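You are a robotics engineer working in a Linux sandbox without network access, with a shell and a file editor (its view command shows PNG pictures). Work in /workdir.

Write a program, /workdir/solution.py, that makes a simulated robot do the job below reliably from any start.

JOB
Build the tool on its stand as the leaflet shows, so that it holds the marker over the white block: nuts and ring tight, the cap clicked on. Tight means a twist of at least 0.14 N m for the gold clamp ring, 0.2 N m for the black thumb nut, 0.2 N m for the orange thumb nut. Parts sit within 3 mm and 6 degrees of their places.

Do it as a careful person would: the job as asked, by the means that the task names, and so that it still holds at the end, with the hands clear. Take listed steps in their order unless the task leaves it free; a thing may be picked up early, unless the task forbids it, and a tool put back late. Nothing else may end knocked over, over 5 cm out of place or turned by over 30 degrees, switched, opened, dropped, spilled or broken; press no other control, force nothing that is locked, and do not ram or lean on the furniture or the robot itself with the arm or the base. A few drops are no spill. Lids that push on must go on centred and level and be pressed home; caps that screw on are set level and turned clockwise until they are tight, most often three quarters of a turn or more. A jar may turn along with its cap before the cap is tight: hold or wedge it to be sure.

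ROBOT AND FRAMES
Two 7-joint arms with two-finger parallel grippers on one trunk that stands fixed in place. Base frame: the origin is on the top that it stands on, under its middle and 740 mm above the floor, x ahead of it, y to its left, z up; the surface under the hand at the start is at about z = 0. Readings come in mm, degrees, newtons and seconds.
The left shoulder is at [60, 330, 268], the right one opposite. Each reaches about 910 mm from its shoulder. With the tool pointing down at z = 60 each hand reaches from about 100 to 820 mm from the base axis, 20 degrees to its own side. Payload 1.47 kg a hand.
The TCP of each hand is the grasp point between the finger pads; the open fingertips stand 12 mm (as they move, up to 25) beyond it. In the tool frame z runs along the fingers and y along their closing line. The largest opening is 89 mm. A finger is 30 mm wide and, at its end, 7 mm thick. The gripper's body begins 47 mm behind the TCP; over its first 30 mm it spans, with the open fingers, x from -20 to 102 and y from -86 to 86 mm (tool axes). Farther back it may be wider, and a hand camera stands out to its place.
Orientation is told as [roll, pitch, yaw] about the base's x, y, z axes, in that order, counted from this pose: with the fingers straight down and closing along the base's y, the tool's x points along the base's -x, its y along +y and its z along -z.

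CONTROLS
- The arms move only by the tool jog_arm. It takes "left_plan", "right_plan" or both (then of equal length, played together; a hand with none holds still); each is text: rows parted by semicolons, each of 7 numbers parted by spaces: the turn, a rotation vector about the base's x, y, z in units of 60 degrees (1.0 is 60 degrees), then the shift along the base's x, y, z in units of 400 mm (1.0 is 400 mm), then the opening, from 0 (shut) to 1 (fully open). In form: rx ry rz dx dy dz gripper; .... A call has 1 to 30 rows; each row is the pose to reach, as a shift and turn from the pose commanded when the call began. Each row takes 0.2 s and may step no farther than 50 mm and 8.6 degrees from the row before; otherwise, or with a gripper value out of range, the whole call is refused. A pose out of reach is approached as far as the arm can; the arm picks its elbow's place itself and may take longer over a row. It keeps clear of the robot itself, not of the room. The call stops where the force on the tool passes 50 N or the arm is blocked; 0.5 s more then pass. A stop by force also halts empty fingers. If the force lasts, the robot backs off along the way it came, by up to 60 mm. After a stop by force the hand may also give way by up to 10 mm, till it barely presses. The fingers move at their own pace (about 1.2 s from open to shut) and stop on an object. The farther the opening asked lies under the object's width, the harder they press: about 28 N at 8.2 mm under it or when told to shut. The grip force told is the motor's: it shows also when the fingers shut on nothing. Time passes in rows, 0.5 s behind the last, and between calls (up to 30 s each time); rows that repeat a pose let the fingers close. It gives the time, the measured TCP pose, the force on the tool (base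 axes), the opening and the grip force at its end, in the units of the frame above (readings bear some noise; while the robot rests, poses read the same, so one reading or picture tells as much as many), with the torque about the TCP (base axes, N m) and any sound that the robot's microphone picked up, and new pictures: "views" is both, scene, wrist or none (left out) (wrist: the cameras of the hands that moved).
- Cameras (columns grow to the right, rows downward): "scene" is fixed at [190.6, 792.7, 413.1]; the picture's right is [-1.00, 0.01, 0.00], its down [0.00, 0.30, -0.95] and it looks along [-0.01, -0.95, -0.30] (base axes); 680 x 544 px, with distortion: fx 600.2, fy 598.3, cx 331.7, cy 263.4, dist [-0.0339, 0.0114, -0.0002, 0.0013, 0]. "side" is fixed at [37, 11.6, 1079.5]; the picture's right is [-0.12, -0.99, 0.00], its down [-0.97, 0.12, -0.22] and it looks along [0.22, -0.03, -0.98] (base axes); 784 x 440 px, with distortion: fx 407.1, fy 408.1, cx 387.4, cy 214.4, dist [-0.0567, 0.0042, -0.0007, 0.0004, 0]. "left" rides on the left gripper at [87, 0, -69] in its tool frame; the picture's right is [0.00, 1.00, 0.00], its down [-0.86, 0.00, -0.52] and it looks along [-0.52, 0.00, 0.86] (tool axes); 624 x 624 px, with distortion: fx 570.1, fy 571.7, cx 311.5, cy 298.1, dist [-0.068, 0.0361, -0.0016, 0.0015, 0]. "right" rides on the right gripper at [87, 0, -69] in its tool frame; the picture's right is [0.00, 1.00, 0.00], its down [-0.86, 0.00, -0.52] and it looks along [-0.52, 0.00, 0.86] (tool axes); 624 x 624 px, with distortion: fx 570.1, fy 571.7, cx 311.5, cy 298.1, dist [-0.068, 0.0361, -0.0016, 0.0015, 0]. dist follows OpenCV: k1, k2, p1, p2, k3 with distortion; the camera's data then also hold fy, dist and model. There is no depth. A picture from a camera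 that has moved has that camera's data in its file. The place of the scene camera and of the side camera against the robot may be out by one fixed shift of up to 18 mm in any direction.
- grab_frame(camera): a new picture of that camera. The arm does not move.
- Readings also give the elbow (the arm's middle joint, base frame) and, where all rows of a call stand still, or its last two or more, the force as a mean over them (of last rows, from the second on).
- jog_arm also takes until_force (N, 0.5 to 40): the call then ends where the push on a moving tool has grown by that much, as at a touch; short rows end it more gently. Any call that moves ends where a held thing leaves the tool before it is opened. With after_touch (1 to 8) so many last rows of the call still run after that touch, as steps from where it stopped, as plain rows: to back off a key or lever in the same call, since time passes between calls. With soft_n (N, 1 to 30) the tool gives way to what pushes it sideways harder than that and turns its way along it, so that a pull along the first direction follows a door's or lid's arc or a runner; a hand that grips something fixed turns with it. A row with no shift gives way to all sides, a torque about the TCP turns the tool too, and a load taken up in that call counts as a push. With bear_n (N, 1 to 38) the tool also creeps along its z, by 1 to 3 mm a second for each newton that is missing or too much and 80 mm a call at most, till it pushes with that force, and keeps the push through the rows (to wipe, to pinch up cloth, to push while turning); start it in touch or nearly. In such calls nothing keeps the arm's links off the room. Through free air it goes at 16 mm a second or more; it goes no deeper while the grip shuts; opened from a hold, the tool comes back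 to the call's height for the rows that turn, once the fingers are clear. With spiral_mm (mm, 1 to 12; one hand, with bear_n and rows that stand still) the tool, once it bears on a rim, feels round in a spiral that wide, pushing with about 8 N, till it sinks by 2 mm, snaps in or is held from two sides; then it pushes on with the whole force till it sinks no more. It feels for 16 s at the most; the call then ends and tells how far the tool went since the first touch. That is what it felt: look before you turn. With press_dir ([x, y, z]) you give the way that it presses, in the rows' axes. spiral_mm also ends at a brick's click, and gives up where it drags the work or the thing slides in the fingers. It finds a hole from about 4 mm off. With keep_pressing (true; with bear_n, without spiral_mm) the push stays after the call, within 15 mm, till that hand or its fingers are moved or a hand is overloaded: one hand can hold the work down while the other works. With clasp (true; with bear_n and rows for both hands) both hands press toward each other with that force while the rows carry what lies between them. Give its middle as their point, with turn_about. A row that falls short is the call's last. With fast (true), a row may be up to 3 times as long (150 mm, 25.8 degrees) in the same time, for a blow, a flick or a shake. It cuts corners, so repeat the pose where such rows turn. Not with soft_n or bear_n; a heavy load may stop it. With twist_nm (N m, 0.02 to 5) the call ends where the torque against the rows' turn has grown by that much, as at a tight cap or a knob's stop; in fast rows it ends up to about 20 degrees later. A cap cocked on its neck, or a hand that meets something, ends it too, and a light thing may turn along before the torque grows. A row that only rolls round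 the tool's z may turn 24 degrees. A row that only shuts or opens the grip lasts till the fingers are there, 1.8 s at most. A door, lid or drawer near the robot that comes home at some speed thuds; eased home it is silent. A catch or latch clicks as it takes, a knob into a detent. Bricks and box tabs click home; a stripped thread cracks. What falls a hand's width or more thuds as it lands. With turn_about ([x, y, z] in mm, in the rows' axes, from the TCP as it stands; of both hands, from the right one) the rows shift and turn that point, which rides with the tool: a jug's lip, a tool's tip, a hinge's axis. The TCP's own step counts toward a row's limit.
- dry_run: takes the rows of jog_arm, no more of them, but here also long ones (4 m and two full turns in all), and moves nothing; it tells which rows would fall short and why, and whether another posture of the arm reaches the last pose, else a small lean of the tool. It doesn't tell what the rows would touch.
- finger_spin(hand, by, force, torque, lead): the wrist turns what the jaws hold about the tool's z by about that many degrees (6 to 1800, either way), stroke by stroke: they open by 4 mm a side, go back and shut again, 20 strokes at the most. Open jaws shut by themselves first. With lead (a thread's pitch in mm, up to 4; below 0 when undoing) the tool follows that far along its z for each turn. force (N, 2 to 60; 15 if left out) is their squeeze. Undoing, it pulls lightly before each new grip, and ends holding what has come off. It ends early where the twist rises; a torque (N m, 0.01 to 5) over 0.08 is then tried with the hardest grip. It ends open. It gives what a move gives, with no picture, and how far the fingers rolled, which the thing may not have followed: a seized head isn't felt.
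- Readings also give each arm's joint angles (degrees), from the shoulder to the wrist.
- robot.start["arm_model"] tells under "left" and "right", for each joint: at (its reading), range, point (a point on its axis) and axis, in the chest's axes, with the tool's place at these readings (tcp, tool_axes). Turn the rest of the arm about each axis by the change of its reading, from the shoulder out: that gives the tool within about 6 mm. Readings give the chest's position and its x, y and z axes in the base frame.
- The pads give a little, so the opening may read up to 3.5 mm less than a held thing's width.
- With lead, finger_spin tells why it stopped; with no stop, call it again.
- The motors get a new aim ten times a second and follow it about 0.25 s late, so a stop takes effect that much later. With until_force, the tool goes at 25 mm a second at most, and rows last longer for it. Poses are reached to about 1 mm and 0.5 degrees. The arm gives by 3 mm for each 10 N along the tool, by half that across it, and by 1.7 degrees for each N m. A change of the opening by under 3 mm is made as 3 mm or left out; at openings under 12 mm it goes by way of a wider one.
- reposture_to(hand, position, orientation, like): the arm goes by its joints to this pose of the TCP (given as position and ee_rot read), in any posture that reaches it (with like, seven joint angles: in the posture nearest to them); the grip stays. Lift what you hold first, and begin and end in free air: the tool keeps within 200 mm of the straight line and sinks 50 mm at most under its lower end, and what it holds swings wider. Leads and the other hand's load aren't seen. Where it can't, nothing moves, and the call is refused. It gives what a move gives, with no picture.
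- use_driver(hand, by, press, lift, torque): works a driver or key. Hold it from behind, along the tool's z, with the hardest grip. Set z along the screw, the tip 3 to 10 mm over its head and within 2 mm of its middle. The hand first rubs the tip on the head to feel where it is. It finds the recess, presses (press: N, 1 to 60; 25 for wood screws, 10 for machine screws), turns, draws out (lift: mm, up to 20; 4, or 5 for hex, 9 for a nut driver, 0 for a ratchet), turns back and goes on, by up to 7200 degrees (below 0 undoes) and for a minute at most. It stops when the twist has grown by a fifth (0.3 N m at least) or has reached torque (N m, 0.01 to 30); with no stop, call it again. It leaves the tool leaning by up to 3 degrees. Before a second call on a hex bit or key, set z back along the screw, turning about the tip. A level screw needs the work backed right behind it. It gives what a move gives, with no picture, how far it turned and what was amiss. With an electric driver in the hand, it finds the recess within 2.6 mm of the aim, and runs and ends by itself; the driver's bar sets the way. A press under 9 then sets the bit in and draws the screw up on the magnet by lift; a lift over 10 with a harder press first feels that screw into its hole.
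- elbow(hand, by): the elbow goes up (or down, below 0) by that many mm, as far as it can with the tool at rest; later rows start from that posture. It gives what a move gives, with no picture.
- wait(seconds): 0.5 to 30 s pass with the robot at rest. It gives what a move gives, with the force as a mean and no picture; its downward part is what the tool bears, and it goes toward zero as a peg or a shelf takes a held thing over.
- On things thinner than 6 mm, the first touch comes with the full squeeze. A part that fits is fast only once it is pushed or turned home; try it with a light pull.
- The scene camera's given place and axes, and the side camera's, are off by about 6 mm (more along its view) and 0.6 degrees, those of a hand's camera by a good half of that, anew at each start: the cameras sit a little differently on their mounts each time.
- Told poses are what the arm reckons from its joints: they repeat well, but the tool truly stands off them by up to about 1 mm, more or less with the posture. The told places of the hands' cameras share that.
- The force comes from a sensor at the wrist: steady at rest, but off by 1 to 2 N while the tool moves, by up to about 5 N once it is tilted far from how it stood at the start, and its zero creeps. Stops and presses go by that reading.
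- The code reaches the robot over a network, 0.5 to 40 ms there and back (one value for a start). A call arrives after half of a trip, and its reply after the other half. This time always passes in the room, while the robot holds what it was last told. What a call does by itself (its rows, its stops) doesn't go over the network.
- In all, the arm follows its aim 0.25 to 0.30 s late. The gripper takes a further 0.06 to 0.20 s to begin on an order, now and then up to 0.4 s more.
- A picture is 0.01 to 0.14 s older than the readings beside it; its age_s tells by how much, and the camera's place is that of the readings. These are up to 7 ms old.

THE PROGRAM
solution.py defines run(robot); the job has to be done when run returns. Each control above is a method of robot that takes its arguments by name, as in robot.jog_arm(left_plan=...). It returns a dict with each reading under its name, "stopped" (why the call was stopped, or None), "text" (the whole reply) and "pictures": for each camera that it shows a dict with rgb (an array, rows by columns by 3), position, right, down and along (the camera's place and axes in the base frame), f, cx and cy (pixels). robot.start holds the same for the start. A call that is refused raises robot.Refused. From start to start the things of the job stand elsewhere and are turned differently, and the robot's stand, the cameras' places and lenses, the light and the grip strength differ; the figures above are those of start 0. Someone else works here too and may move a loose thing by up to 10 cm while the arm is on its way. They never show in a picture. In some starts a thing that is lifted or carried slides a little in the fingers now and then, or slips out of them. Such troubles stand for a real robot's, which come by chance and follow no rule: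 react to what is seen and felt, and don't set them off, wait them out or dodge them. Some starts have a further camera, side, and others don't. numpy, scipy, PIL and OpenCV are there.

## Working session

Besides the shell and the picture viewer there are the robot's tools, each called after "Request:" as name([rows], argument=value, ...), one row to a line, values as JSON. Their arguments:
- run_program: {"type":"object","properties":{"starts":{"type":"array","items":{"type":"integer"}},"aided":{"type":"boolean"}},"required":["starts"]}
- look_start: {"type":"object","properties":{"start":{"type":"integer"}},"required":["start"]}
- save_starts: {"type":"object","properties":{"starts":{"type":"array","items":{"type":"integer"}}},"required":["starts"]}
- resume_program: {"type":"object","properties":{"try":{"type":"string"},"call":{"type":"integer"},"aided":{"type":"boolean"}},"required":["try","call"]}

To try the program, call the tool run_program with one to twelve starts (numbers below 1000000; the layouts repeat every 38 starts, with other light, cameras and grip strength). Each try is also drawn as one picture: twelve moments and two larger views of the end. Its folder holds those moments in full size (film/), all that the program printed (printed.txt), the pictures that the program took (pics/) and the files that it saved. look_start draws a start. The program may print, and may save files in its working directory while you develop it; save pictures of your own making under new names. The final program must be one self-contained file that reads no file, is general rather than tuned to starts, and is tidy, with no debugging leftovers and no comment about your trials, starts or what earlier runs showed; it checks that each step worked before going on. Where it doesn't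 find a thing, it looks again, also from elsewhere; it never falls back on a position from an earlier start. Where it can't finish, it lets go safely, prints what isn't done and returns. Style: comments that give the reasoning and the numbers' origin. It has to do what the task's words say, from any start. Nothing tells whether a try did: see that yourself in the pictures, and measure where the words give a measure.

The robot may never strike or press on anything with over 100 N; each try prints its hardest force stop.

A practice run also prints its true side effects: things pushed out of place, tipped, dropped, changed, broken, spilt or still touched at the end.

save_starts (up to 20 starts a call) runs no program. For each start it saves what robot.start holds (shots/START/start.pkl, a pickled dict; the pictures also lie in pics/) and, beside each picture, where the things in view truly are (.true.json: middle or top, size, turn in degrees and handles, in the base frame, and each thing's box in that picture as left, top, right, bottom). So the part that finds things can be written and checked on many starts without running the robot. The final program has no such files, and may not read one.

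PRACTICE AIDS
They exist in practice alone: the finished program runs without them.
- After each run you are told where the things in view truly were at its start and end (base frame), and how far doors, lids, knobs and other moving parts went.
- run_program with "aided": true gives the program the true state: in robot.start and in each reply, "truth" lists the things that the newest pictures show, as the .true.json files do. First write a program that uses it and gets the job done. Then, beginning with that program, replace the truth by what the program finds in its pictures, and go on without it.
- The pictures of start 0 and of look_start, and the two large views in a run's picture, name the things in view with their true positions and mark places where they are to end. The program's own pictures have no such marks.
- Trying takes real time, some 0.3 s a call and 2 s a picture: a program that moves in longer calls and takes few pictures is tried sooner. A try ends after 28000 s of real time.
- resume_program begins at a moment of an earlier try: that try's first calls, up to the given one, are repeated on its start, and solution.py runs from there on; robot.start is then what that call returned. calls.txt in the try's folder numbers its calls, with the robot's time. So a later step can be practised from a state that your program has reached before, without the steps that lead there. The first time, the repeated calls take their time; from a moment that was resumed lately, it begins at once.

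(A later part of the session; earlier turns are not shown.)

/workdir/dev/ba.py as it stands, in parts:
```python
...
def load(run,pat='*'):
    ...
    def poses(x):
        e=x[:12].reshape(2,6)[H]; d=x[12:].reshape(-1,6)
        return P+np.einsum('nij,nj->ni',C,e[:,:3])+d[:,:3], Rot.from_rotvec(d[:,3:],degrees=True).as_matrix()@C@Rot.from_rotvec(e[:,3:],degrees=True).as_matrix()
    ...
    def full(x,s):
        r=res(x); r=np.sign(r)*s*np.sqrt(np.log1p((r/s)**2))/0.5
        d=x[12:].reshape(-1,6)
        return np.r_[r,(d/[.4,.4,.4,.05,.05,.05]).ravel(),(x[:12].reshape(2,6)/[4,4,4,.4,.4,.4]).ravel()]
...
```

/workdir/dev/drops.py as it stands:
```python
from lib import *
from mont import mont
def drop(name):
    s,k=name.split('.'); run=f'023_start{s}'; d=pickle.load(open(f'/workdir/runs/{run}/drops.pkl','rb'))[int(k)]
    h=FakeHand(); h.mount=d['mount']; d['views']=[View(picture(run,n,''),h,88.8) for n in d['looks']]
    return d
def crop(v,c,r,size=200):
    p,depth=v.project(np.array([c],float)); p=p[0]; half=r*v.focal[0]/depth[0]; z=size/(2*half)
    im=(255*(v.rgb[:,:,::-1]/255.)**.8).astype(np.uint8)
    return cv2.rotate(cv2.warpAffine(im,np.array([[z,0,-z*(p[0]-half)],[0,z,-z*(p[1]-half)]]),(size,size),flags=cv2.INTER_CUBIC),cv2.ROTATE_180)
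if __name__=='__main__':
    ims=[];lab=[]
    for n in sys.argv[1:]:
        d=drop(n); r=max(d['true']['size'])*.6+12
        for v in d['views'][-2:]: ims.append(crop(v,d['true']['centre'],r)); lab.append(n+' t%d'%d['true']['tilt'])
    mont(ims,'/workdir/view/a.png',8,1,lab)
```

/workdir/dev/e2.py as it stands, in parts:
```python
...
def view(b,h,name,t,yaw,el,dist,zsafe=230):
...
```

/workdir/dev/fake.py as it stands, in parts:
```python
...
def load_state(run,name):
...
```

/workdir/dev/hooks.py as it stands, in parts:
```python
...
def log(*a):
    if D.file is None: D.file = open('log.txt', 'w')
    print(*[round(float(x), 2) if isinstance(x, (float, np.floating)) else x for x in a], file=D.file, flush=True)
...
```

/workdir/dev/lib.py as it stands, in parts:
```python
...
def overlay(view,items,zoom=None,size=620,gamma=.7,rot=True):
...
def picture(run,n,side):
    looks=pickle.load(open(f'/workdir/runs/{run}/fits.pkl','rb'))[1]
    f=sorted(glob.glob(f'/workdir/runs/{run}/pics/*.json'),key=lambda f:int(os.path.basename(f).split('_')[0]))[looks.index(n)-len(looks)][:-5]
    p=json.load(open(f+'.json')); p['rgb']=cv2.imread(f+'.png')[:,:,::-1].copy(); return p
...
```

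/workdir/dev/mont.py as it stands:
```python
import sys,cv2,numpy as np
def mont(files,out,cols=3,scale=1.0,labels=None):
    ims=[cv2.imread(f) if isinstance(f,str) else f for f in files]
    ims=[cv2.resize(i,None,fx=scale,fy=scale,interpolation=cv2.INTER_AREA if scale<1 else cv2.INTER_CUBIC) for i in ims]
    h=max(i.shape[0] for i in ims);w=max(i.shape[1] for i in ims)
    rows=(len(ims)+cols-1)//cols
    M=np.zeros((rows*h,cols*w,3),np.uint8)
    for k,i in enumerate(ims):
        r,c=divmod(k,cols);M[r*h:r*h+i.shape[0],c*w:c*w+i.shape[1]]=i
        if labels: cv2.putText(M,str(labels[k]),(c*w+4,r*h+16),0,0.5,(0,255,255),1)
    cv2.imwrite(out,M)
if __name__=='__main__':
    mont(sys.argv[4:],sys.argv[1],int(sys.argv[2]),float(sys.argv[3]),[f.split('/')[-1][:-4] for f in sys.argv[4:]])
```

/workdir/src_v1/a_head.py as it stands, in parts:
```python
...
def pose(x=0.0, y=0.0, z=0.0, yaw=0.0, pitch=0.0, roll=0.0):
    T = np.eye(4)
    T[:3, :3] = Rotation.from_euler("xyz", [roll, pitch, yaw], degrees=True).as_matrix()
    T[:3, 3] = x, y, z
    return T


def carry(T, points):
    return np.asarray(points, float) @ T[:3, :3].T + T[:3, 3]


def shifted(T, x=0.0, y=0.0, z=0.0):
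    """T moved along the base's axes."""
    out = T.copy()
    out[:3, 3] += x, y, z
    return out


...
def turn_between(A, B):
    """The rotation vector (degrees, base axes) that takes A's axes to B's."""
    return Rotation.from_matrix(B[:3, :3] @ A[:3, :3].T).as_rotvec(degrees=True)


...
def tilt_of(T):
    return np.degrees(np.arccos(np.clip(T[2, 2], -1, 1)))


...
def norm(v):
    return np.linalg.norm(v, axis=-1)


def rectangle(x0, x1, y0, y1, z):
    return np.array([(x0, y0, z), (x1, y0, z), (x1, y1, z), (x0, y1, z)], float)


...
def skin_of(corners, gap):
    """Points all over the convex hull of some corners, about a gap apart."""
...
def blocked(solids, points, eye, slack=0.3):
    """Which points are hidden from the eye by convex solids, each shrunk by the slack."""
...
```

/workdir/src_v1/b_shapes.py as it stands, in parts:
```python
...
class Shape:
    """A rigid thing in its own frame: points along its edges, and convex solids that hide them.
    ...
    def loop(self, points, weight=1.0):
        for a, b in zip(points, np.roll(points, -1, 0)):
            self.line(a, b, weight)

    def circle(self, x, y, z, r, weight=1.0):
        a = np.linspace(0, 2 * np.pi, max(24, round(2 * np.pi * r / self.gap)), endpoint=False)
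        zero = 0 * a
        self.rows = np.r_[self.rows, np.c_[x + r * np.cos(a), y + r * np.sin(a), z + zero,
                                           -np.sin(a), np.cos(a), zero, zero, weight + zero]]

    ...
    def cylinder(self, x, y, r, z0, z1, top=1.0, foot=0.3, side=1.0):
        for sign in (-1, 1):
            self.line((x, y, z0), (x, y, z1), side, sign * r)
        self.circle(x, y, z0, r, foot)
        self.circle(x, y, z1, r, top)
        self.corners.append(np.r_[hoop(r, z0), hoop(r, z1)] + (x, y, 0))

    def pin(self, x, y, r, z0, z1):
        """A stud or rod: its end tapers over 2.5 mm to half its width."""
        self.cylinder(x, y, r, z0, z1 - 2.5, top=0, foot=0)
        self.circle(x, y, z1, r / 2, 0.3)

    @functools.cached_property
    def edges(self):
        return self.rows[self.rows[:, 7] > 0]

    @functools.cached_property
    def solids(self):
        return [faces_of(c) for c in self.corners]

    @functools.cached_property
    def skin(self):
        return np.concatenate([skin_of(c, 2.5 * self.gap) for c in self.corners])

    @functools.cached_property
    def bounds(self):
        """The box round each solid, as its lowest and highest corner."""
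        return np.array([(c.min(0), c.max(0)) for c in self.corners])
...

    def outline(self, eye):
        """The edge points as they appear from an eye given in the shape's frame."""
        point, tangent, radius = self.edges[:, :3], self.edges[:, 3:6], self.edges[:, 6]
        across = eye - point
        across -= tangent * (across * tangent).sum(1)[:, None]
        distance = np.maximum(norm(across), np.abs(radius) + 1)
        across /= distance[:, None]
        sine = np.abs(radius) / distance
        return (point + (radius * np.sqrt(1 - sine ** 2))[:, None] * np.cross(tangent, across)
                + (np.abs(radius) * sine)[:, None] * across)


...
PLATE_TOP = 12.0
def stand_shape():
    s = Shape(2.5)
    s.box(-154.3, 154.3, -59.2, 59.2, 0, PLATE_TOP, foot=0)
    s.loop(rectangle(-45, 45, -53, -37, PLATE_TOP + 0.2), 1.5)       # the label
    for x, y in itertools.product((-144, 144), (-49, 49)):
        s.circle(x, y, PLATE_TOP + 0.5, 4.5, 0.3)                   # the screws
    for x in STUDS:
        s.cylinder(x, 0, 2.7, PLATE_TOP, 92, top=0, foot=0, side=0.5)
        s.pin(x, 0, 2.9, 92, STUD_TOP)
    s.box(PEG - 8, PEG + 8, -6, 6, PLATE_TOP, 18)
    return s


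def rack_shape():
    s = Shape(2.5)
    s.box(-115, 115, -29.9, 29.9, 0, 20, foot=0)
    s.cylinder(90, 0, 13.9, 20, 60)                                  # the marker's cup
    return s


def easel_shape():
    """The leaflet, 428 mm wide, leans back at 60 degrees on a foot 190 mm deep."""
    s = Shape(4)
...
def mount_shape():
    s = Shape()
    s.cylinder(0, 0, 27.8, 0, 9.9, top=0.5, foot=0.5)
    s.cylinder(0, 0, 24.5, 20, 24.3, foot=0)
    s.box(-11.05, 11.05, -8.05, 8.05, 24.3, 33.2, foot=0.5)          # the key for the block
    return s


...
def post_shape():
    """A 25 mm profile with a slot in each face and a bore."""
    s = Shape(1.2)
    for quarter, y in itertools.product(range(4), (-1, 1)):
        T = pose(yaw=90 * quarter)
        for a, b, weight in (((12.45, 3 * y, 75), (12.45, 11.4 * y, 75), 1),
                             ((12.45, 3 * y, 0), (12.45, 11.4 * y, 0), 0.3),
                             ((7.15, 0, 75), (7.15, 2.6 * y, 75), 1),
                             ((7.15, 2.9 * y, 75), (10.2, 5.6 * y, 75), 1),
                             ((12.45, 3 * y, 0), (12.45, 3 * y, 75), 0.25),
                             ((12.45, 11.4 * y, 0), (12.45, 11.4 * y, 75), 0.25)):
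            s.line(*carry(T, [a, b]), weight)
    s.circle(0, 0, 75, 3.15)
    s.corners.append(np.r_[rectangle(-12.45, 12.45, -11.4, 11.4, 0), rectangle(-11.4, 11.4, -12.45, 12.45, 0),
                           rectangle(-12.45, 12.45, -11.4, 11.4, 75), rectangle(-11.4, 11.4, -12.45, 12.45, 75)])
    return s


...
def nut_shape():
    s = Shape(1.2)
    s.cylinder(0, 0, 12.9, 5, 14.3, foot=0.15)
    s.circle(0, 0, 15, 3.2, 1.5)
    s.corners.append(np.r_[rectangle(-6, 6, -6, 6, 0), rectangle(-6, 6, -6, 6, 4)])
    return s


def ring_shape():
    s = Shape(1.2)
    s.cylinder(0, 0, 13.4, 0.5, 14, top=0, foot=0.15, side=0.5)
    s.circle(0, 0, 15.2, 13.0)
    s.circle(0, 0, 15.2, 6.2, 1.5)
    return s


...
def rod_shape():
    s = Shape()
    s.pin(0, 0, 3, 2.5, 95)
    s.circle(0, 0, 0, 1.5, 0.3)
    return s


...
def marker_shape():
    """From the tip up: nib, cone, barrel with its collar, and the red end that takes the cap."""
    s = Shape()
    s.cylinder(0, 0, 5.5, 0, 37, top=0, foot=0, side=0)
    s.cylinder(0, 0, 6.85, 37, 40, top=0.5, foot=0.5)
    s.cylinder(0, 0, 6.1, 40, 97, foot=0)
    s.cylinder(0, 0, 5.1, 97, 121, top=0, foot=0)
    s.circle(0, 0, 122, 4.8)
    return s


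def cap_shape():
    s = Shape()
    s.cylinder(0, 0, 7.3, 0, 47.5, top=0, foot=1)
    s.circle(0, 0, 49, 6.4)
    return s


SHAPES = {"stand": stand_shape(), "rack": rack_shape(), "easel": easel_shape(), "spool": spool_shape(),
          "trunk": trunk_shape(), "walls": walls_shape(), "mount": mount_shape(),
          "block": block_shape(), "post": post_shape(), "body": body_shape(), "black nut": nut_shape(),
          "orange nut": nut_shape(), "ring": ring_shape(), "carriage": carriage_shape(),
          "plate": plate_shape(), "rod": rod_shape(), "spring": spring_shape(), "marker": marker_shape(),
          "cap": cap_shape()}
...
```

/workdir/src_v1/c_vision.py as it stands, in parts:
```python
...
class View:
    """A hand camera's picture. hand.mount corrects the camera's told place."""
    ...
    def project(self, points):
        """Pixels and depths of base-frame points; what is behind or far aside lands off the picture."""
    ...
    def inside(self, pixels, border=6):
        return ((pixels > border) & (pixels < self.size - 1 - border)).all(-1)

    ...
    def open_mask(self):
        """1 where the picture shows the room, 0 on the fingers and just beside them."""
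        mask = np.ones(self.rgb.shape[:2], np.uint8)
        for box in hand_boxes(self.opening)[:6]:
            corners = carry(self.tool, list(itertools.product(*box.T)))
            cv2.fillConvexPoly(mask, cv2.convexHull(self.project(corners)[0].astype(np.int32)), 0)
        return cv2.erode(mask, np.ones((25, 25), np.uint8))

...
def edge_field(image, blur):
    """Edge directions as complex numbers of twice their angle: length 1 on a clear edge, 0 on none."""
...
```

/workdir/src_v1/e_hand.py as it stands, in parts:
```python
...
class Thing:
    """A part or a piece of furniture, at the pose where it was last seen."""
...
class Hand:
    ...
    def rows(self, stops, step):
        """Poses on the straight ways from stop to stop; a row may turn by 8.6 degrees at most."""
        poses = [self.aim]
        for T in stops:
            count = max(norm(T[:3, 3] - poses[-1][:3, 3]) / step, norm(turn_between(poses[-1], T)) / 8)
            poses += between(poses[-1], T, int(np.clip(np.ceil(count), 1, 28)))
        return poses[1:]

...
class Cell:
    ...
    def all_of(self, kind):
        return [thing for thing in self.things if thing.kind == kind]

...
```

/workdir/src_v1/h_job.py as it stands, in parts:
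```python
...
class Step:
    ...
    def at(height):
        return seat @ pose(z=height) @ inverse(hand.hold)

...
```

View /workdir/view/a.png

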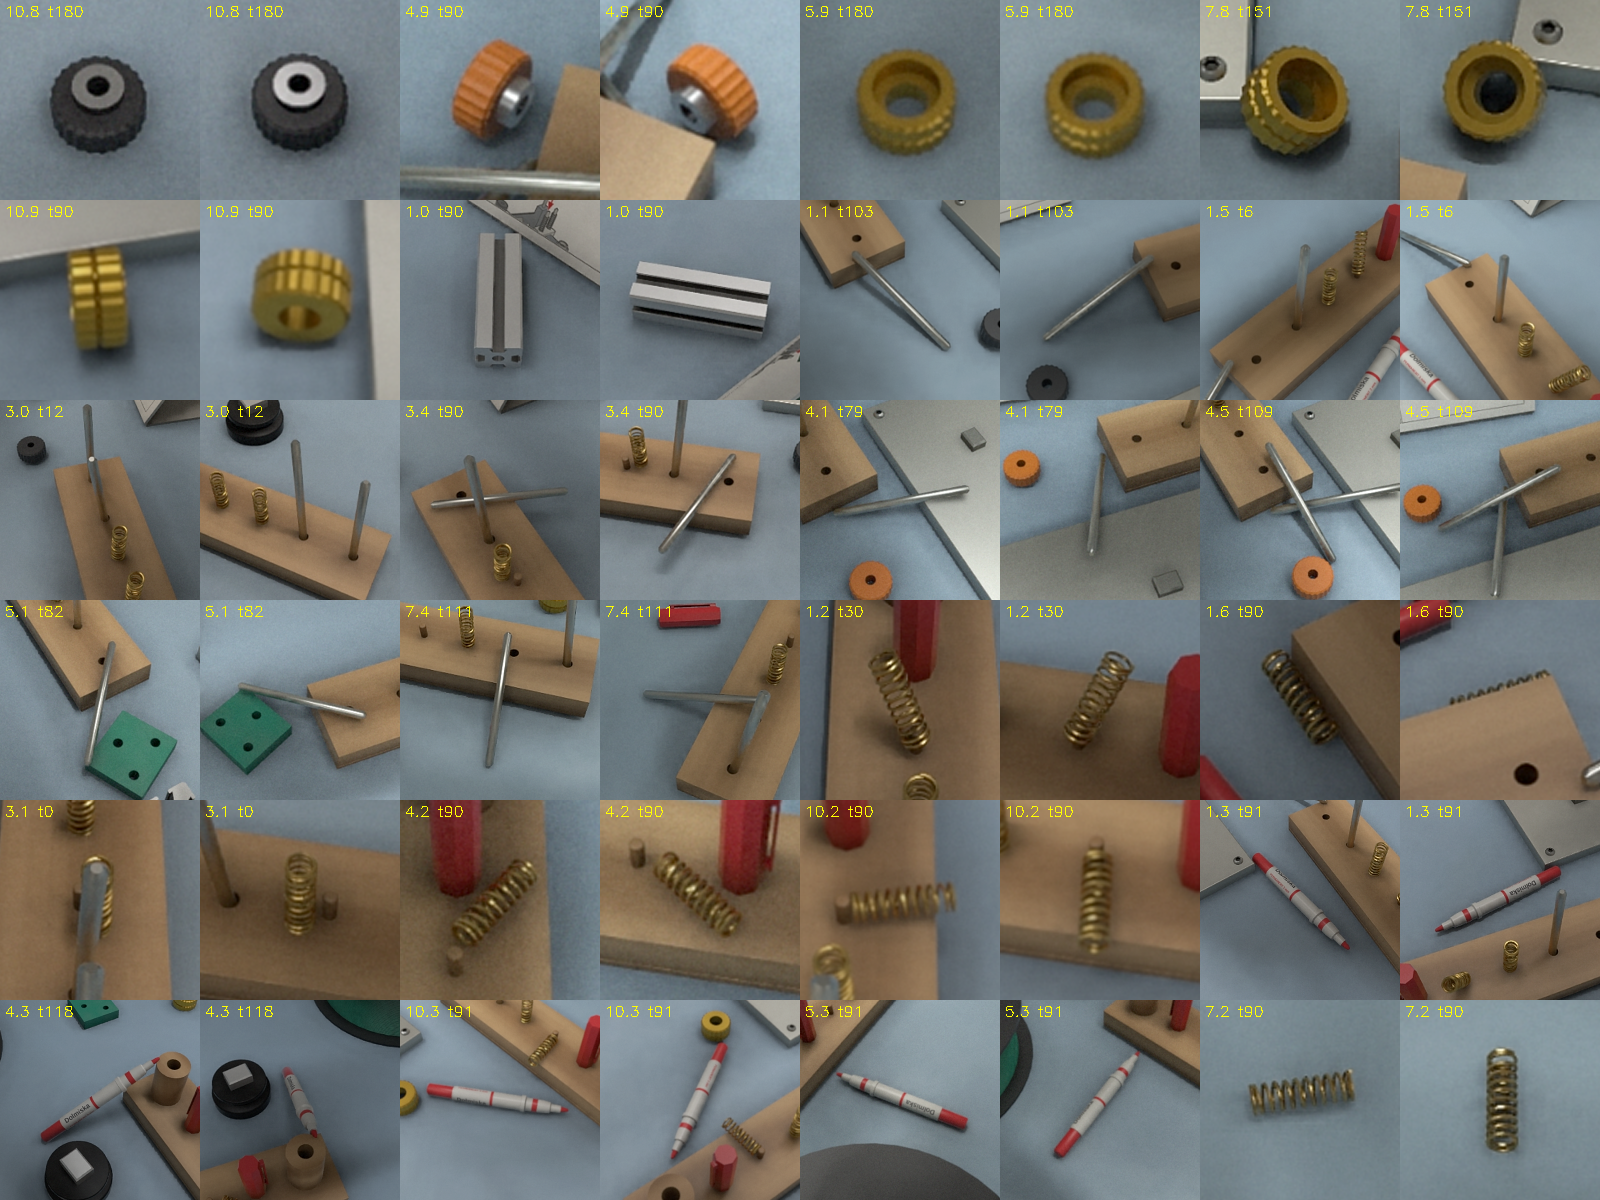

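```bash
cd /workdir/dev && rm ../view/a.png; python - <<'E'
from drops import *
d=drop('5.3'); a=crop(d['views'][-2],d['true']['centre'],66,640)
ims=[]
for n in ('1.4','3.3','4.4','5.4','10.4'):
    d=drop(n); ims.append(crop(d['views'][0],(*d['at'][:2],20),110,320))
d=drop('7.4'); ims.append(crop(d['views'][1],d['true']['centre'],130,320))
cv2.imwrite('/workdir/view/a.png',np.hstack([a,np.vstack([np.hstack(ims[:3]),np.hstack(ims[3:])])]))
E
```

```text
(no output)
```

View /workdir/view/a.png

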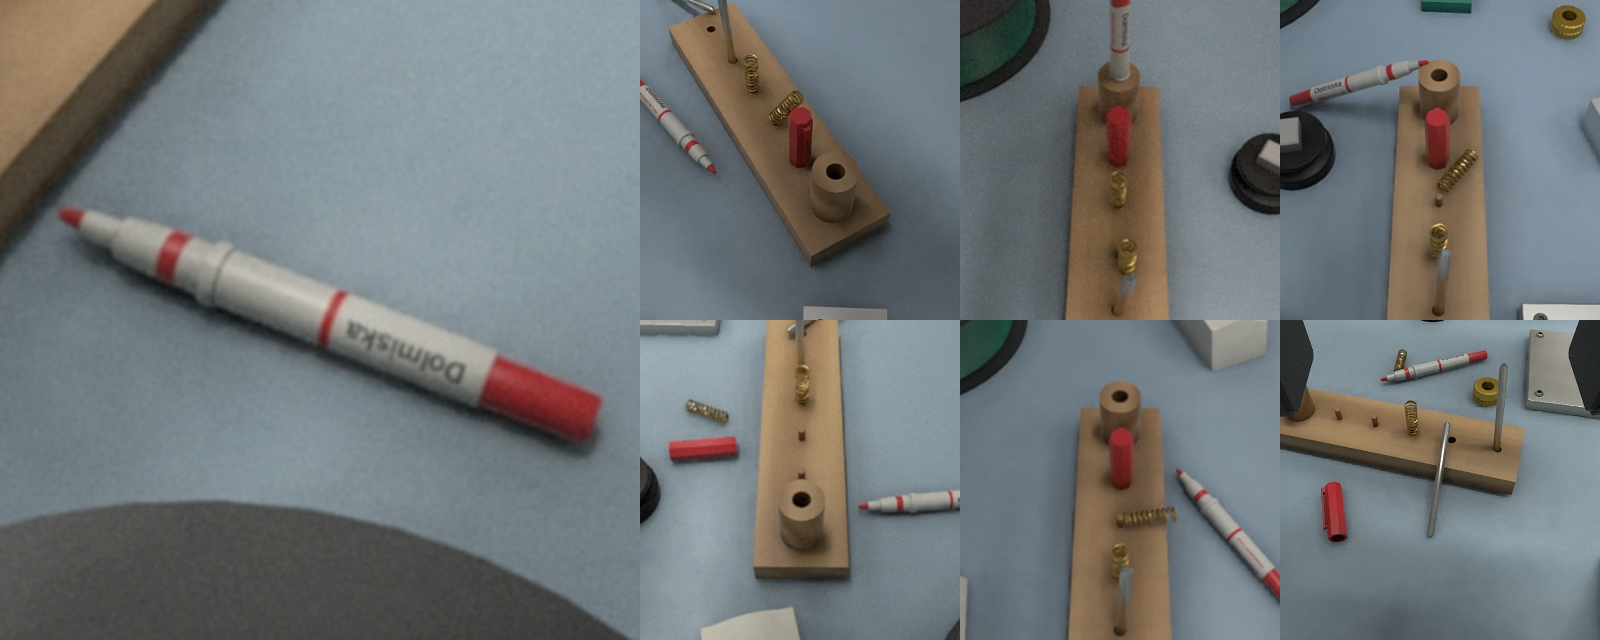

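```bash
cd /workdir && python - <<'E'
import re
p='src/b_shapes.py'; s=open(p).read()
def rep(a,b):
    global s
    assert s.count(a)==1,a
    s=s.replace(a,b)
rep('''    s.loop(rectangle(-45, 45, -53, -37, PLATE_TOP + 0.2), 1.5)       # the label
''','''    s.loop(rectangle(-45, 45, -53, -37, PLATE_TOP + 0.2), 1.5)       # the label
    s.loop(rectangle(-42, 42, -47, -43, PLATE_TOP + 0.2), 0)         # its print
''')
rep('''    s.cylinder(90, 0, 13.9, 20, 60)                                  # the marker's cup
''','''    s.cylinder(90, 0, 13.9, 20, 60)                                  # the marker's cup
    for x in (-95, -55):
        s.circle(x, 0, 20, 3.3, 0)                                   # the rods' holes
    for x in (-20, 15, 50):
        s.cylinder(x, 0, 2.5, 20, 28, top=0, foot=0, side=0)         # the pegs
''')
rep('''                             ((12.45, 3 * y, 0), (12.45, 11.4 * y, 0), 0.3),
''','''                             ((12.45, 3 * y, 0), (12.45, 11.4 * y, 0), 0.3),
''')
rep('''    s.circle(0, 0, 15, 3.2, 1.5)
    s.corners.append(np.r_[rectangle(-6, 6, -6, 6, 0), rectangle(-6, 6, -6, 6, 4)])
''','''    s.circle(0, 0, 15, 3.2, 1.5)
    s.cylinder(0, 0, 7, 0, 5, top=0, foot=1, side=0.5)               # the steel hub
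    s.circle(0, 0, 0, 3.2, 1.5)
''')
rep('''    s.circle(0, 0, 15.2, 6.2, 1.5)
''','''    s.circle(0, 0, 15.2, 6.2, 1.5)
    s.circle(0, 0, 0, 9.7, 1.5)                                      # the thread's mouth
''')
rep('''    s.pin(0, 0, 3, 2.5, 95)
    s.circle(0, 0, 0, 1.5, 0.3)
''','''    s.cylinder(0, 0, 3, 2, 93, top=0, foot=0)
    for z in (0.5, 94.5):
        s.circle(0, 0, z, 2, 0.3)
''')
rep('''    s = Shape()
    s.cylinder(0, 0, 5.2, 0, 34, top=0.5, foot=0.5)
''','''    """Its outline is ragged; what shows clearly is the wire that runs across it."""
    s = Shape()
    s.cylinder(0, 0, 5.2, 0, 34, top=0, foot=0, side=0)
    for z in np.linspace(0.5, 33.5, 18):
        s.circle(0, 0, z, 5.2, 0.4)
''')
rep('''    s.cylinder(0, 0, 5.5, 0, 37, top=0, foot=0, side=0)
''','''    s.cylinder(0, 0, 2.3, 0, 7, top=0.3, foot=0.3)
    s.cylinder(0, 0, 3.3, 7, 15, top=0, foot=0)
    s.cylinder(0, 0, 5.2, 15, 37, top=0, foot=0.5)
    for z, r in ((26, 5.2), (30, 5.2), (63, 6.1), (65, 6.1)):        # red bands
        s.circle(0, 0, z, r)
''')
rep('''    s.cylinder(0, 0, 7.3, 0, 47.5, top=0, foot=1)
''','''    s.cylinder(0, 0, 7.3, 0, 47.5, top=0, foot=1)
    s.circle(0, 0, 0, 5.4, 1.5)                                      # its mouth
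''')
open(p,'w').write(s)

p='src/a_head.py'; s=open(p).read()
rep('''    @functools.cached_property
    def skin(self):
        return np.concatenate([skin_of(c, 2.5 * self.gap) for c in self.corners])
''','''    @functools.cached_property
    def skins(self):
        return [skin_of(c, 2.5 * self.gap) for c in self.corners]

    @functools.cached_property
    def skin(self):
        return np.concatenate(self.skins)
''')
rep('''    def outline(self, eye):
''','''    @functools.cached_property
    def radius(self):
        return norm(self.skin - self.middle).max()

    def outline(self, eye):
''')
open(p,'w').write(s)
E
cat > src/c_wander.py <<'E'


# ---------------------------------------------------------------- things in any pose

class Clues:
    """The edges in a view that the known things don't account for."""

    def __init__(self, view, known):
        self.view, self.blurs = view, {}
        self.mask = view.open_mask.copy()
        for thing in known:
            # A part may lie on the stand or the rack, so their tops are left open.
            flat = thing.kind in ("stand", "rack")
            for skin in thing.shape.skins[flat:]:
                self.cover(carry(thing.pose, skin))
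            if flat:
                pixels, depth = view.project(carry(thing.pose, thing.shape.rows[:, :3]))
                for pixel, far in zip(pixels[depth > 40], depth[depth > 40]):
                    cv2.circle(self.mask, pixel.astype(int), int(2.8 * view.focal[0] / far) + 1, 0, -1)
        self.field = view.field * self.mask

    def cover(self, points):
        pixels, depth = self.view.project(points)
        if (depth > 40).sum() > 2:
            outline = cv2.convexHull(pixels[depth > 40].astype(np.int32))
            cv2.fillConvexPoly(self.mask, outline, 0)
            cv2.polylines(self.mask, [outline], True, 0, 9)

    def scale(self, point):
        """Pixels to the millimetre at a point."""
        return self.view.focal[0] / max(self.view.project(point)[1], 40)

    def blurred(self, pixels):
        """The field spread by so many pixels, as two channels; a clear edge keeps the length 1."""
        key = round(max(pixels, 1) * 2) / 2
        if key not in self.blurs:
            field = cv2.GaussianBlur(np.dstack([self.field.real, self.field.imag]), (0, 0), key) * (0.5 + key)
            self.blurs[key] = (field / np.maximum(norm(field), 1)[..., None]).astype(np.float32)
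        return self.blurs[key]

    def strangeness(self, points):
        """How much unexplained edge there is within 5 mm or so of each point; nan where the view doesn't show it."""
        pixels, depth = self.view.project(points)
        spread = 5 * self.view.focal[0] / np.median(depth.clip(100))
        density, free = (cv2.GaussianBlur(image.astype(np.float32), (0, 0), spread) for image in (np.abs(self.field), self.mask))
        column, row = pixels.clip(0, self.view.size - 1).astype(int).T
        return np.where(self.view.inside(pixels) & (free[row, column] > 0.3), (density / (free + 0.1))[row, column], np.nan)

    def drawing(self, shape, T):
        """The shape's edges that face this view at the pose T: points (own frame), doubled directions, and shares."""
        eye = carry(inverse(T), self.view.eye)
        points = shape.outline(eye)
        keep = ~blocked(shape.solids, points, eye)
        world = carry(T, points[keep])
        step = self.view.project(world + shape.edges[keep, 3:6] @ T[:3, :3].T)[0] - self.view.project(world)[0]
        weight = shape.edges[keep, 7] * norm(step) + 1e-9
        return points[keep], -np.exp(2j * np.arctan2(step[:, 1], step[:, 0])) * weight / weight.sum()

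    def agreement(self, drawing, poses, blur):
        """How well the picture bears a drawing out (0 to 1) at each of some nearly equal poses."""
        points, strokes = drawing
        world = points @ poses[:, :3, :3].swapaxes(1, 2) + poses[:, None, :3, 3]
        field = cv2.remap(self.blurred(blur * self.scale(world[0, 0])), self.view.project(world)[0].astype(np.float32),
                          None, cv2.INTER_LINEAR)
        return field[..., 0] @ strokes.real + field[..., 1] @ strokes.imag


LONG = ("post", "rod", "spring", "marker", "cap")
DISCS = ("black nut", "orange nut", "ring", "mount")
EITHER_END = ("post", "rod", "spring")


def attitudes(kind, step):
    """The ways in which a fallen thing may be turned, about a step (degrees) apart.

    Long and round things may point anywhere; the broad ones land on their base, or lean on an edge.
    """
    if kind not in LONG + DISCS:
        leans = [pose()] + [pose(yaw=way, pitch=12) @ pose(yaw=-way) for way in range(0, 360, 90)]
        return [lean @ pose(yaw=yaw) for lean in leans for yaw in np.arange(0, 360, step)]
    found = []
    for tilt in np.linspace(0, 180, 2 * round(90 / step) + 1):
        if tilt < 90.1 or kind not in EITHER_END:
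            count = 6 if kind in ("post", "mount") and tilt < 1 else max(round(360 * np.sin(np.radians(tilt)) / step), 1)
            found += [pose(yaw=yaw, pitch=tilt) for yaw in np.linspace(0, 360 if tilt else {"post": 90, "mount": 180}.get(kind, 0), count, endpoint=False)]
    return found


def rough_poses(clues, kind, centre, count):
    """The likeliest poses near a point. For each attitude the drawing is slid over each view, and
    the scores are added up over a grid in space."""
    shape = SHAPES[kind]
    cell = max(1.0, shape.radius / 25)
    reach = int(min(shape.radius + 15, 55) / cell)
    size = fft.next_fast_len(2 * (reach + int(shape.radius / cell) + 2))
    across, up = np.arange(-reach, reach + 1) * cell, np.arange(max(centre[2] - 35, 2), centre[2] + 35, cell)
    grid = np.stack(np.meshgrid(centre[0] + across, centre[1] + across, up), -1).reshape(-1, 3)
    plans = []
    for clue in clues:
        middle, pitch = clue.view.project(centre)[0], cell * clue.scale(centre)
        axis = (np.arange(size) - size // 2) * pitch
        field = cv2.remap(clue.blurred(0.9 * pitch), (np.dstack(np.meshgrid(axis, axis)) + middle).astype(np.float32), None, cv2.INTER_LINEAR)
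        column, row = ((clue.view.project(grid)[0] - middle) / pitch + size // 2).round().clip(0, size - 1).astype(int).T
        plans.append((clue, middle, pitch, fft.fft2(field[..., 0] + 1j * field[..., 1]), row * size + column))
    found = []
    for R in attitudes(kind, np.degrees(3.2 * cell / shape.radius)):
        T, total = shifted(R, *(centre - carry(R, shape.middle))), 0
        for clue, middle, pitch, spectrum, index in plans:
            points, strokes = clue.drawing(shape, T)
            column, row = ((clue.view.project(carry(T, points))[0] - middle) / pitch).round().astype(int).T
            stamp = np.zeros((size, size), np.complex64)
            np.add.at(stamp, (row % size, column % size), strokes)
            total = total + fft.ifft2(spectrum * fft.fft2(stamp).conj()).real.ravel()[index]
        total[grid[:, 2] < centre[2] - carry(T, shape.skin)[:, 2].min() - 2 * cell] = -1     # sunk into the table
        found.append((total.max(), shifted(T, *(grid[total.argmax()] - centre))))
    kept = []
    for _, T in sorted(found, key=lambda f: -f[0]):
        if all(norm(turn_between(T, other)) > 20 or norm(carry(T, shape.middle) - carry(other, shape.middle)) > 8 for other in kept):
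            kept.append(T)
        if len(kept) == count:
            break
    return kept


def polish(clues, shape, T, blurs=(2, 1.4, 1, 0.7, 0.7), spread=1.0):
    """Climb to the pose that the views bear out best, by trials of shrinking size. Returns its score and the pose."""
    trials = np.random.default_rng(0)
    for blur in blurs:
        drawings = [clue.drawing(shape, T) for clue in clues]
        for size in (1.0, 0.5, 0.25):
            twists = trials.normal(size=(120, 6)) * (trials.random((120, 6)) < 0.6) * size * blur * spread
            twists[0] = 0
            steps = np.tile(np.eye(4), (120, 1, 1))
            steps[:, :3, :3] = Rotation.from_rotvec(twists[:, 3:] / shape.radius).as_matrix()
            steps[:, :3, 3] = shape.middle - steps[:, :3, :3] @ shape.middle + twists[:, :3]
            scores = np.mean([clue.agreement(drawing, T @ steps, blur) for clue, drawing in zip(clues, drawings)], 0)
            T = T @ steps[scores.argmax()]
    return float(scores.max()), T


def best_pose(clues, kind, centre):
    """The pose near a point that fits a thing of this kind best, with its score."""
    return max((polish(clues, SHAPES[kind], T) for T in rough_poses(clues, kind, centre, 8)), key=lambda f: f[0])
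E
python - <<'E'
p='/workdir/src/c_vision.py'; s=open(p).read()
a='''    @functools.cached_property
    def table_colour(self):'''
s=s.replace(a,'''    @functools.cached_property
    def field(self):
        return edge_field(self.smooth, 0.3)

'''+a)
open(p,'w').write(s)
E
cat > dev/t13.py <<'E'
from drops import *
import time
ims=[];lab=[]
for name in sys.argv[1:]:
    d=drop(name); t=d['true']; known=[Thing(k,T) for k,T in d['things'] if k!='walls']
    t0=time.time(); clues=[Clues(v,known) for v in d['views']]
    c=np.array(t['centre'])+np.random.default_rng(1).normal(size=3)*6; c[2]=max(c[2],8)
    sc,T=best_pose(clues,d['kind'],c); sh=SHAPES[d['kind']]
    tilt=tilt_of(T); tt=t['tilt']
    if d['kind'] in EITHER_END: tilt=min(tilt,180-tilt); tt=min(tt,180-tt)
    print(name,d['kind'],'score %.2f'%sc,'err',(carry(T,sh.middle)-t['centre']).round(1),'tilt %.0f/%.0f'%(tilt,tt),'%.1fs'%(time.time()-t0),flush=True)
    v=d['views'][-1]; ims.append(overlay(v,[(sh,T)],18,260)); lab.append(name)
mont(ims[:24],'/workdir/view/a.png',6,1,lab[:24])
E
cd dev; python t13.py 10.8 4.9 5.9 7.8 10.9 1.0 1.1 1.5 3.0 3.4 4.1 4.5 5.1 7.4 1.2 1.6 3.1 4.2 10.2 1.3 4.3 10.3 5.3 7.2
```

```text
Traceback (most recent call last):
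  File "<stdin>", line 59, in <module>
  File "<stdin>", line 5, in rep
AssertionError:     @functools.cached_property
    def skin(self):
        return np.concatenate([skin_of(c, 2.5 * self.gap) for c in self.corners])

Traceback (most recent call last):
  File "/workdir/dev/t13.py", line 6, in <module>
    t0=time.time(); clues=[Clues(v,known) for v in d['views']]
                           ~~~~~^^^^^^^^^
  File "/workdir/src/c_wander.py", line 14, in __init__
    for skin in thing.shape.skins[flat:]:
                ^^^^^^^^^^^^^^^^^
AttributeError: 'Shape' object has no attribute 'skins'. Did you mean: 'skin'?
```

```bash
cd /workdir && python - <<'E'
p='src/b_shapes.py'; s=open(p).read()
def rep(a,b):
    global s
    assert s.count(a)==1,a
    s=s.replace(a,b)
rep('''    @functools.cached_property
    def skin(self):
        return np.concatenate([skin_of(c, 2.5 * self.gap) for c in self.corners])
''','''    @functools.cached_property
    def skins(self):
        return [skin_of(c, 2.5 * self.gap) for c in self.corners]

    @functools.cached_property
    def skin(self):
        return np.concatenate(self.skins)
''')
rep('''    def outline(self, eye):
''','''    @functools.cached_property
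    def radius(self):
        return norm(self.skin - self.middle).max()

    def outline(self, eye):
''')
open(p,'w').write(s)
E
cd dev; python t13.py 10.8 4.9 5.9 7.8 10.9 1.0 1.1 1.5 3.0 3.4 4.1 4.5 5.1 7.4 1.2 1.6 3.1 4.2 10.2 1.3 4.3 10.3 5.3 7.2
```

```text
10.8 black nut score 0.59 err [-0.   0.4  0.1] tilt 179/180 1.3s
4.9 orange nut score 0.55 err [1.6 0.5 1.1] tilt 89/90 1.1s
5.9 ring score 0.89 err [-1.9  1.1 -0.4] tilt 178/180 1.0s
7.8 ring score 0.75 err [-1.  -1.6  1.3] tilt 153/151 1.0s
10.9 ring score 0.69 err [-0.3 -0.8 -0.2] tilt 91/90 1.1s
1.0 post score 0.56 err [ 0.2  0.3 -0.9] tilt 90/90 2.4s
1.1 rod score 0.75 err [ 3.1  2.3 -9.4] tilt 86/77 1.2s
1.5 rod score 0.47 err [ 43.5   5.1 -35.5] tilt 87/6 1.2s
3.0 rod score 0.42 err [-0.1  0.3  3.6] tilt 14/12 1.2s
3.4 rod score 0.51 err [ 1.4  0.4 -2.2] tilt 86/90 1.2s
4.1 rod score 0.57 err [-0.8  2.5 -6.9] tilt 77/79 1.1s
4.5 rod score 0.53 err [ 0.2 -0.9 -0.5] tilt 79/71 1.2s
5.1 rod score 0.45 err [-1.4 -2.1 -2.4] tilt 85/82 1.2s
7.4 rod score 0.55 err [2.2 0.3 2.6] tilt 66/69 1.2s
1.2 spring score 0.44 err [  9.6  -8.6 -26.3] tilt 35/30 1.3s
1.6 spring score 0.26 err [-8.5 -3.9 28.7] tilt 39/90 1.2s
3.1 spring score 0.25 err [ 10.6 -25.3   5.4] tilt 41/0 1.4s
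4.2 spring score 0.28 err [-2.2 -2.2  1.7] tilt 39/90 1.2s
10.2 spring score 0.28 err [  1.2  -6.1 -12.7] tilt 32/90 1.3s
1.3 marker score 0.53 err [-0.9  0.9 -1.3] tilt 90/91 3.0s
4.3 marker score 0.54 err [0.7 0.2 0.5] tilt 118/118 3.0s
10.3 marker score 0.64 err [-1.5  1.4  0.7] tilt 91/91 2.9s
5.3 marker score 0.60 err [-0.8  1.2  0.5] tilt 91/91 2.9s
7.2 spring score 0.29 err [-13.  -2.   0.] tilt 40/90 1.2s
```

```bash
cd /workdir/dev && python - <<'E'
from drops import *
ims=[];lab=[]
for name in '7.2 10.2 1.2 3.1 4.2'.split():
    d=drop(name); known=[Thing(k,T) for k,T in d['things'] if k!='walls']
    for v in d['views'][-2:]:
        c=Clues(v,known); a=crop(v,d['true']['centre'],30,160); rgb=v.rgb
        f=c.blurred(2); hsv=np.dstack([(np.arctan2(f[...,1],f[...,0])/2/np.pi%1)*179,np.full(f.shape[:2],255),norm(f)*255]).astype(np.uint8)
        v.rgb=cv2.cvtColor(hsv,cv2.COLOR_HSV2RGB); b=crop(v,d['true']['centre'],30,160)
        s=np.log((rgb[...,0]+rgb[...,1]*1.+16)/(2.*rgb[...,2]+16)); g=np.log((rgb[...,1]+8.)/(rgb[...,0]+8.))
        v.rgb=np.dstack([np.clip(s*250,0,255)]*3).astype(np.uint8); e=crop(v,d['true']['centre'],30,160)
        ims.append(np.vstack([a,b,e]))
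cv2.imwrite('/workdir/view/a.png',np.hstack(ims))
E
```

```text
(no output)
```

View /workdir/view/a.png

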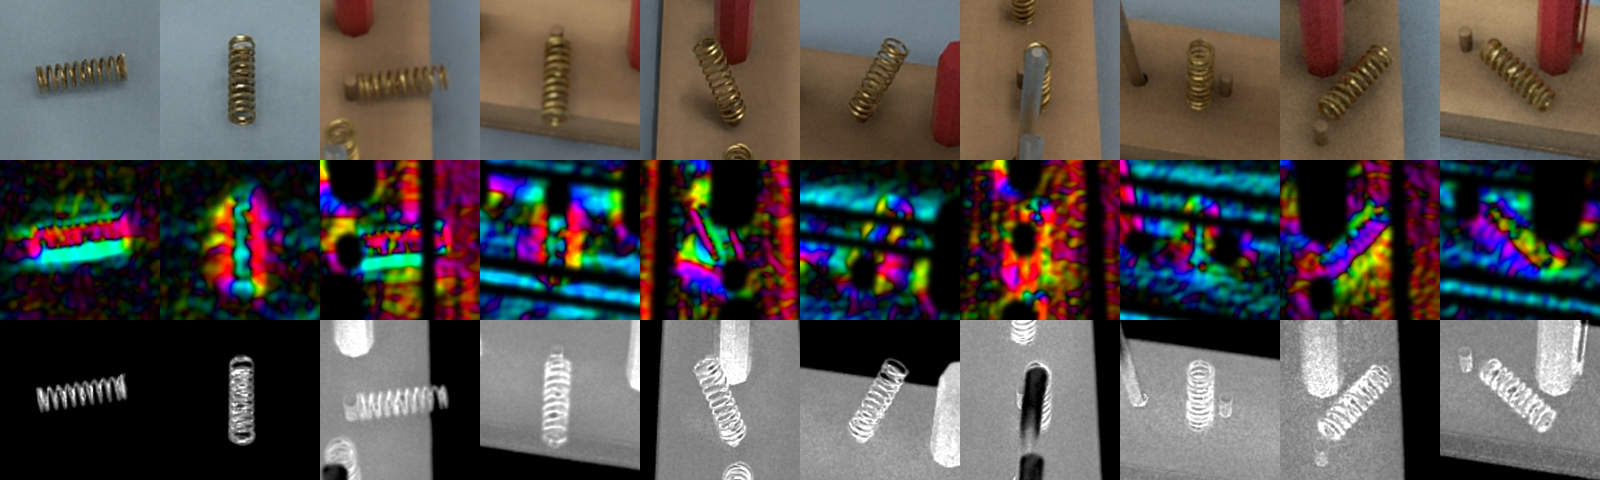

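```bash
cd /workdir && python - <<'E'
def edit(p,*pairs):
    s=open(p).read()
    for a,b in pairs:
        assert s.count(a)==1,a
        s=s.replace(a,b)
    open(p,'w').write(s)
edit('src/b_shapes.py',('''    """Its outline is ragged; what shows clearly is the wire that runs across it."""
    s = Shape()
    s.cylinder(0, 0, 5.2, 0, 34, top=0, foot=0, side=0)
    for z in np.linspace(0.5, 33.5, 18):
        s.circle(0, 0, z, 5.2, 0.4)
''','''    s = Shape()
    s.cylinder(0, 0, 5.2, 0, 34, top=0.5, foot=0.5)
'''))
edit('src/c_vision.py',('''    @functools.cached_property
    def field(self):
        return edge_field(self.smooth, 0.3)
''','''    @functools.cached_property
    def field(self):
        """The sharp edges; dividing by a blurred copy takes the soft shadows out."""
        return edge_field(100 * (self.smooth + 20) / (cv2.GaussianBlur(self.smooth, (0, 0), 3) + 20), 0.3)

    def gold_field(self, gap):
        """The outline of yellow things, with gaps of so many pixels filled: a spring is ragged and full of glints."""
        red, green, blue = (self.smooth + 8).transpose(2, 0, 1)
        disc = cv2.getStructuringElement(cv2.MORPH_ELLIPSE, (int(gap) | 1,) * 2)
        gold = cv2.morphologyEx(np.minimum(red, 1.2 * green) / blue, cv2.MORPH_CLOSE, disc)
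        return edge_field(np.dstack([100 * gold] * 2), 0.3)
'''))
edit('src/c_wander.py',('def __init__(self, view, known):','def __init__(self, view, known, kind, near):'),
('''        self.field = view.field * self.mask
''','''        self.field = (view.gold_field(4.5 * self.scale(near)) if kind == "spring" else view.field) * self.mask
'''))
E
cat > dev/edit.py <<'E'
def edit(p,*pairs):
    p='/workdir/src/'+p if '/' not in p else p
    s=open(p).read()
    for a,b in pairs:
        assert s.count(a)==1,(s.count(a),a)
        s=s.replace(a,b)
    open(p,'w').write(s)
E
cat > dev/t13.py <<'E'
from drops import *
import time
from multiprocessing import Pool
KINDS=sys.argv[1].split(',')
def one(s):
    out=[]; extra=[]
    for k,d0 in enumerate(pickle.load(open(f'/workdir/runs/023_start{s}/drops.pkl','rb'))):
        t=d0['true']; name=f'{s}.{k}'
        if not t: continue
        if KINDS!=['all'] and d0['kind'] not in KINDS+['rod','spring','marker']: continue
        d=drop(name); known=[Thing(k,T) for k,T in d['things'] if k!='walls']+extra
        c=np.array(t['centre'])+np.random.default_rng(1).normal(size=3)*6; c[2]=max(c[2],8)
        t0=time.time(); clues=[Clues(v,known,d['kind'],c) for v in d['views']]
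        sc,T=best_pose(clues,d['kind'],c); sh=SHAPES[d['kind']]; dt=time.time()-t0
        th=Thing(d['kind'],T); extra.append(th)
        if KINDS!=['all'] and d0['kind'] not in KINDS: continue
        fs=best_pose([Clues(v,known+[th],d['kind'],c) for v in d['views']],d['kind'],c+(20,20,0))[0]
        tilt=tilt_of(T); tt=t['tilt']
        if d['kind'] in EITHER_END: tilt=min(tilt,180-tilt); tt=min(tt,180-tt)
        out.append((d['kind'],f"{name} {sc:.2f}/{fs:.2f} e{norm(carry(T,sh.middle)-t['centre']):.0f} t{tilt-tt:+.0f}",overlay(d['views'][-1],[(sh,T)],18,200),name))
    return out
R=sum(Pool(2).map(one,(1,3,4,5,7,10),1),[])
for k in dict.fromkeys(r[0] for r in R): print(k,' | '.join(r[1] for r in R if r[0]==k))
mont([r[2] for r in R][:32],'/workdir/view/a.png',8,1,[r[3] for r in R])
E
cd dev; export OMP_NUM_THREADS=1 OPENBLAS_NUM_THREADS=1; time python t13.py all
```

```text
post 1.0 0.49/0.05 e1 t-1 | 1.7 0.69/0.03 e1 t-0 | 4.0 0.55/0.09 e1 t+0 | 4.7 0.53/0.04 e1 t+0 | 5.0 0.69/0.03 e2 t-0 | 5.7 0.65/0.05 e1 t-0 | 7.0 0.56/0.10 e2 t+0 | 7.6 0.72/0.09 e2 t-0 | 10.0 0.46/0.06 e1 t-0 | 10.7 0.58/0.05 e1 t+1
rod 1.1 0.63/0.30 e2 t-1 | 1.5 0.29/0.10 e2 t-1 | 3.0 0.37/0.15 e3 t+0 | 3.4 0.48/0.23 e1 t-2 | 4.1 0.54/0.14 e3 t+0 | 4.5 0.42/0.17 e3 t+0 | 5.1 0.44/0.20 e5 t+4 | 5.5 0.40/0.25 e35 t+30 | 7.1 0.44/0.26 e3 t-1 | 7.4 0.48/0.25 e2 t-1 | 10.1 0.37/0.14 e4 t+5 | 10.5 0.64/0.26 e4 t-1
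spring 1.2 0.38/0.14 e1 t-4 | 1.6 0.31/0.02 e2 t-7 | 3.1 0.22/0.21 e6 t+31 | 3.5 0.39/0.21 e15 t+50 | 4.2 0.53/0.10 e2 t-10 | 4.6 0.36/0.10 e2 t+2 | 5.2 0.61/0.03 e2 t-1 | 5.6 0.55/0.10 e2 t-4 | 7.2 0.71/0.05 e2 t-3 | 7.5 0.30/0.06 e1 t+2 | 10.2 0.47/0.07 e1 t-4 | 10.6 0.37/0.17 e2 t+1
marker 1.3 0.47/0.08 e2 t+0 | 3.2 0.36/0.20 e2 t+1 | 4.3 0.46/0.10 e1 t+0 | 5.3 0.55/0.07 e1 t+0 | 7.3 0.49/0.08 e3 t+1 | 10.3 0.56/0.07 e2 t+0
black nut 1.8 0.67/0.08 e1 t+5 | 3.6 0.61/0.06 e1 t+2 | 5.8 0.74/0.16 e2 t+5 | 7.7 0.61/0.24 e2 t+8 | 10.8 0.53/0.05 e1 t-1
orange nut 1.9 0.76/0.08 e1 t+2 | 3.8 0.16/0.12 e32 t+127 | 4.9 0.46/0.14 e2 t-0 | 5.10 0.67/0.20 e3 t+1 | 7.9 0.79/0.11 e2 t+2
plate 1.10 0.74/0.05 e1 t+1 | 3.9 0.76/0.02 e1 t+0 | 5.11 0.68/0.10 e1 t+1 | 7.10 0.78/0.04 e2 t+1 | 10.10 0.77/0.04 e1 t+1
carriage 1.11 0.63/0.03 e1 t+0 | 3.10 0.60/0.07 e1 t+0 | 4.10 0.61/0.04 e1 t+1 | 5.12 0.63/0.03 e2 t+0 | 7.11 0.72/0.06 e2 t+1
mount 1.12 0.80/0.14 e15 t+168 | 3.11 0.71/0.13 e1 t+0 | 4.11 0.75/0.11 e15 t+175 | 5.13 0.80/0.18 e16 t+155 | 10.11 0.77/0.11 e15 t+176
body 1.13 0.73/0.04 e2 t+0 | 3.12 0.73/0.03 e1 t+0 | 4.12 0.75/0.03 e1 t+0 | 7.13 0.69/0.02 e1 t+0 | 10.13 0.67/0.02 e1 t+0
ring 3.7 0.71/0.13 e1 t+1 | 4.8 0.62/0.10 e1 t+2 | 5.9 0.72/0.11 e2 t-2 | 7.8 0.65/0.21 e3 t+4 | 10.9 0.49/0.17 e3 t+2
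block 5.14 0.64/0.15 e2 t+2 | 7.12 0.69/0.09 e2 t+1 | 10.12 0.66/0.18 e2 t+2
real	2m20.009s
user	4m29.151s
sys	0m0.822s
```

```bash
cd /workdir/dev && cat > t14.py <<'E'
from fake import *
from mont import mont
ims=[];lab=[]
for run in sys.argv[1:]:
    cell,steps=load_state(run,'0'); looks=pickle.load(open(f'/workdir/runs/{run}/fits.pkl','rb'))[1]
    n0=pickle.load(open(f'/workdir/runs/{run}/state_0.pkl','rb'))['n']
    sides={int(l.split()[0][1:]):l.split()[2] for l in open(f'/workdir/runs/{run}/log.txt') if ' look ' in l}
    hide=[cell.all_of(k)[0] for k in ('rod','ring','post','black nut')]
    known=[t for t in cell.things if t not in hide and t.kind!='walls']
    x0,y0=cell.all_of('stand')[0].pose[:2,3]
    X,Y=np.meshgrid(np.arange(-100,x0+460,4.),y0+np.arange(-700,700,4.),indexing='ij'); P=np.stack([X,Y,0*X+10],-1).reshape(-1,3)
    S=[]
    for n in looks:
        if n>n0: break
        v=View(picture(run,n,''),cell.hands[sides[n]=='right'],88.8); S.append(Clues(v,known,'rod',np.r_[x0,y0,0]).strangeness(P))
    S=np.array(S); m=np.where(np.isnan(S).all(0),0,np.nanmax(np.nan_to_num(S),0)).reshape(X.shape)
    im=cv2.applyColorMap(np.clip(m*255/0.4,0,255).astype(np.uint8),cv2.COLORMAP_JET); im[np.isnan(S).all(0).reshape(X.shape)]=0
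    im=cv2.resize(im,None,fx=2,fy=2)
    for t in hide: cv2.circle(im,(int((t.pose[1,3]-y0+700)/2),int((t.pose[0,3]+100)/2)),16,(255,255,255),1)
    ims.append(cv2.resize(im,(700,420))); lab.append(run+' x0=%d'%x0)
mont(ims,'/workdir/view/a.png',2,1,lab)
E
python t14.py 017_start1 017_start4 017_start7 017_start10
```

```text
(no output)
```

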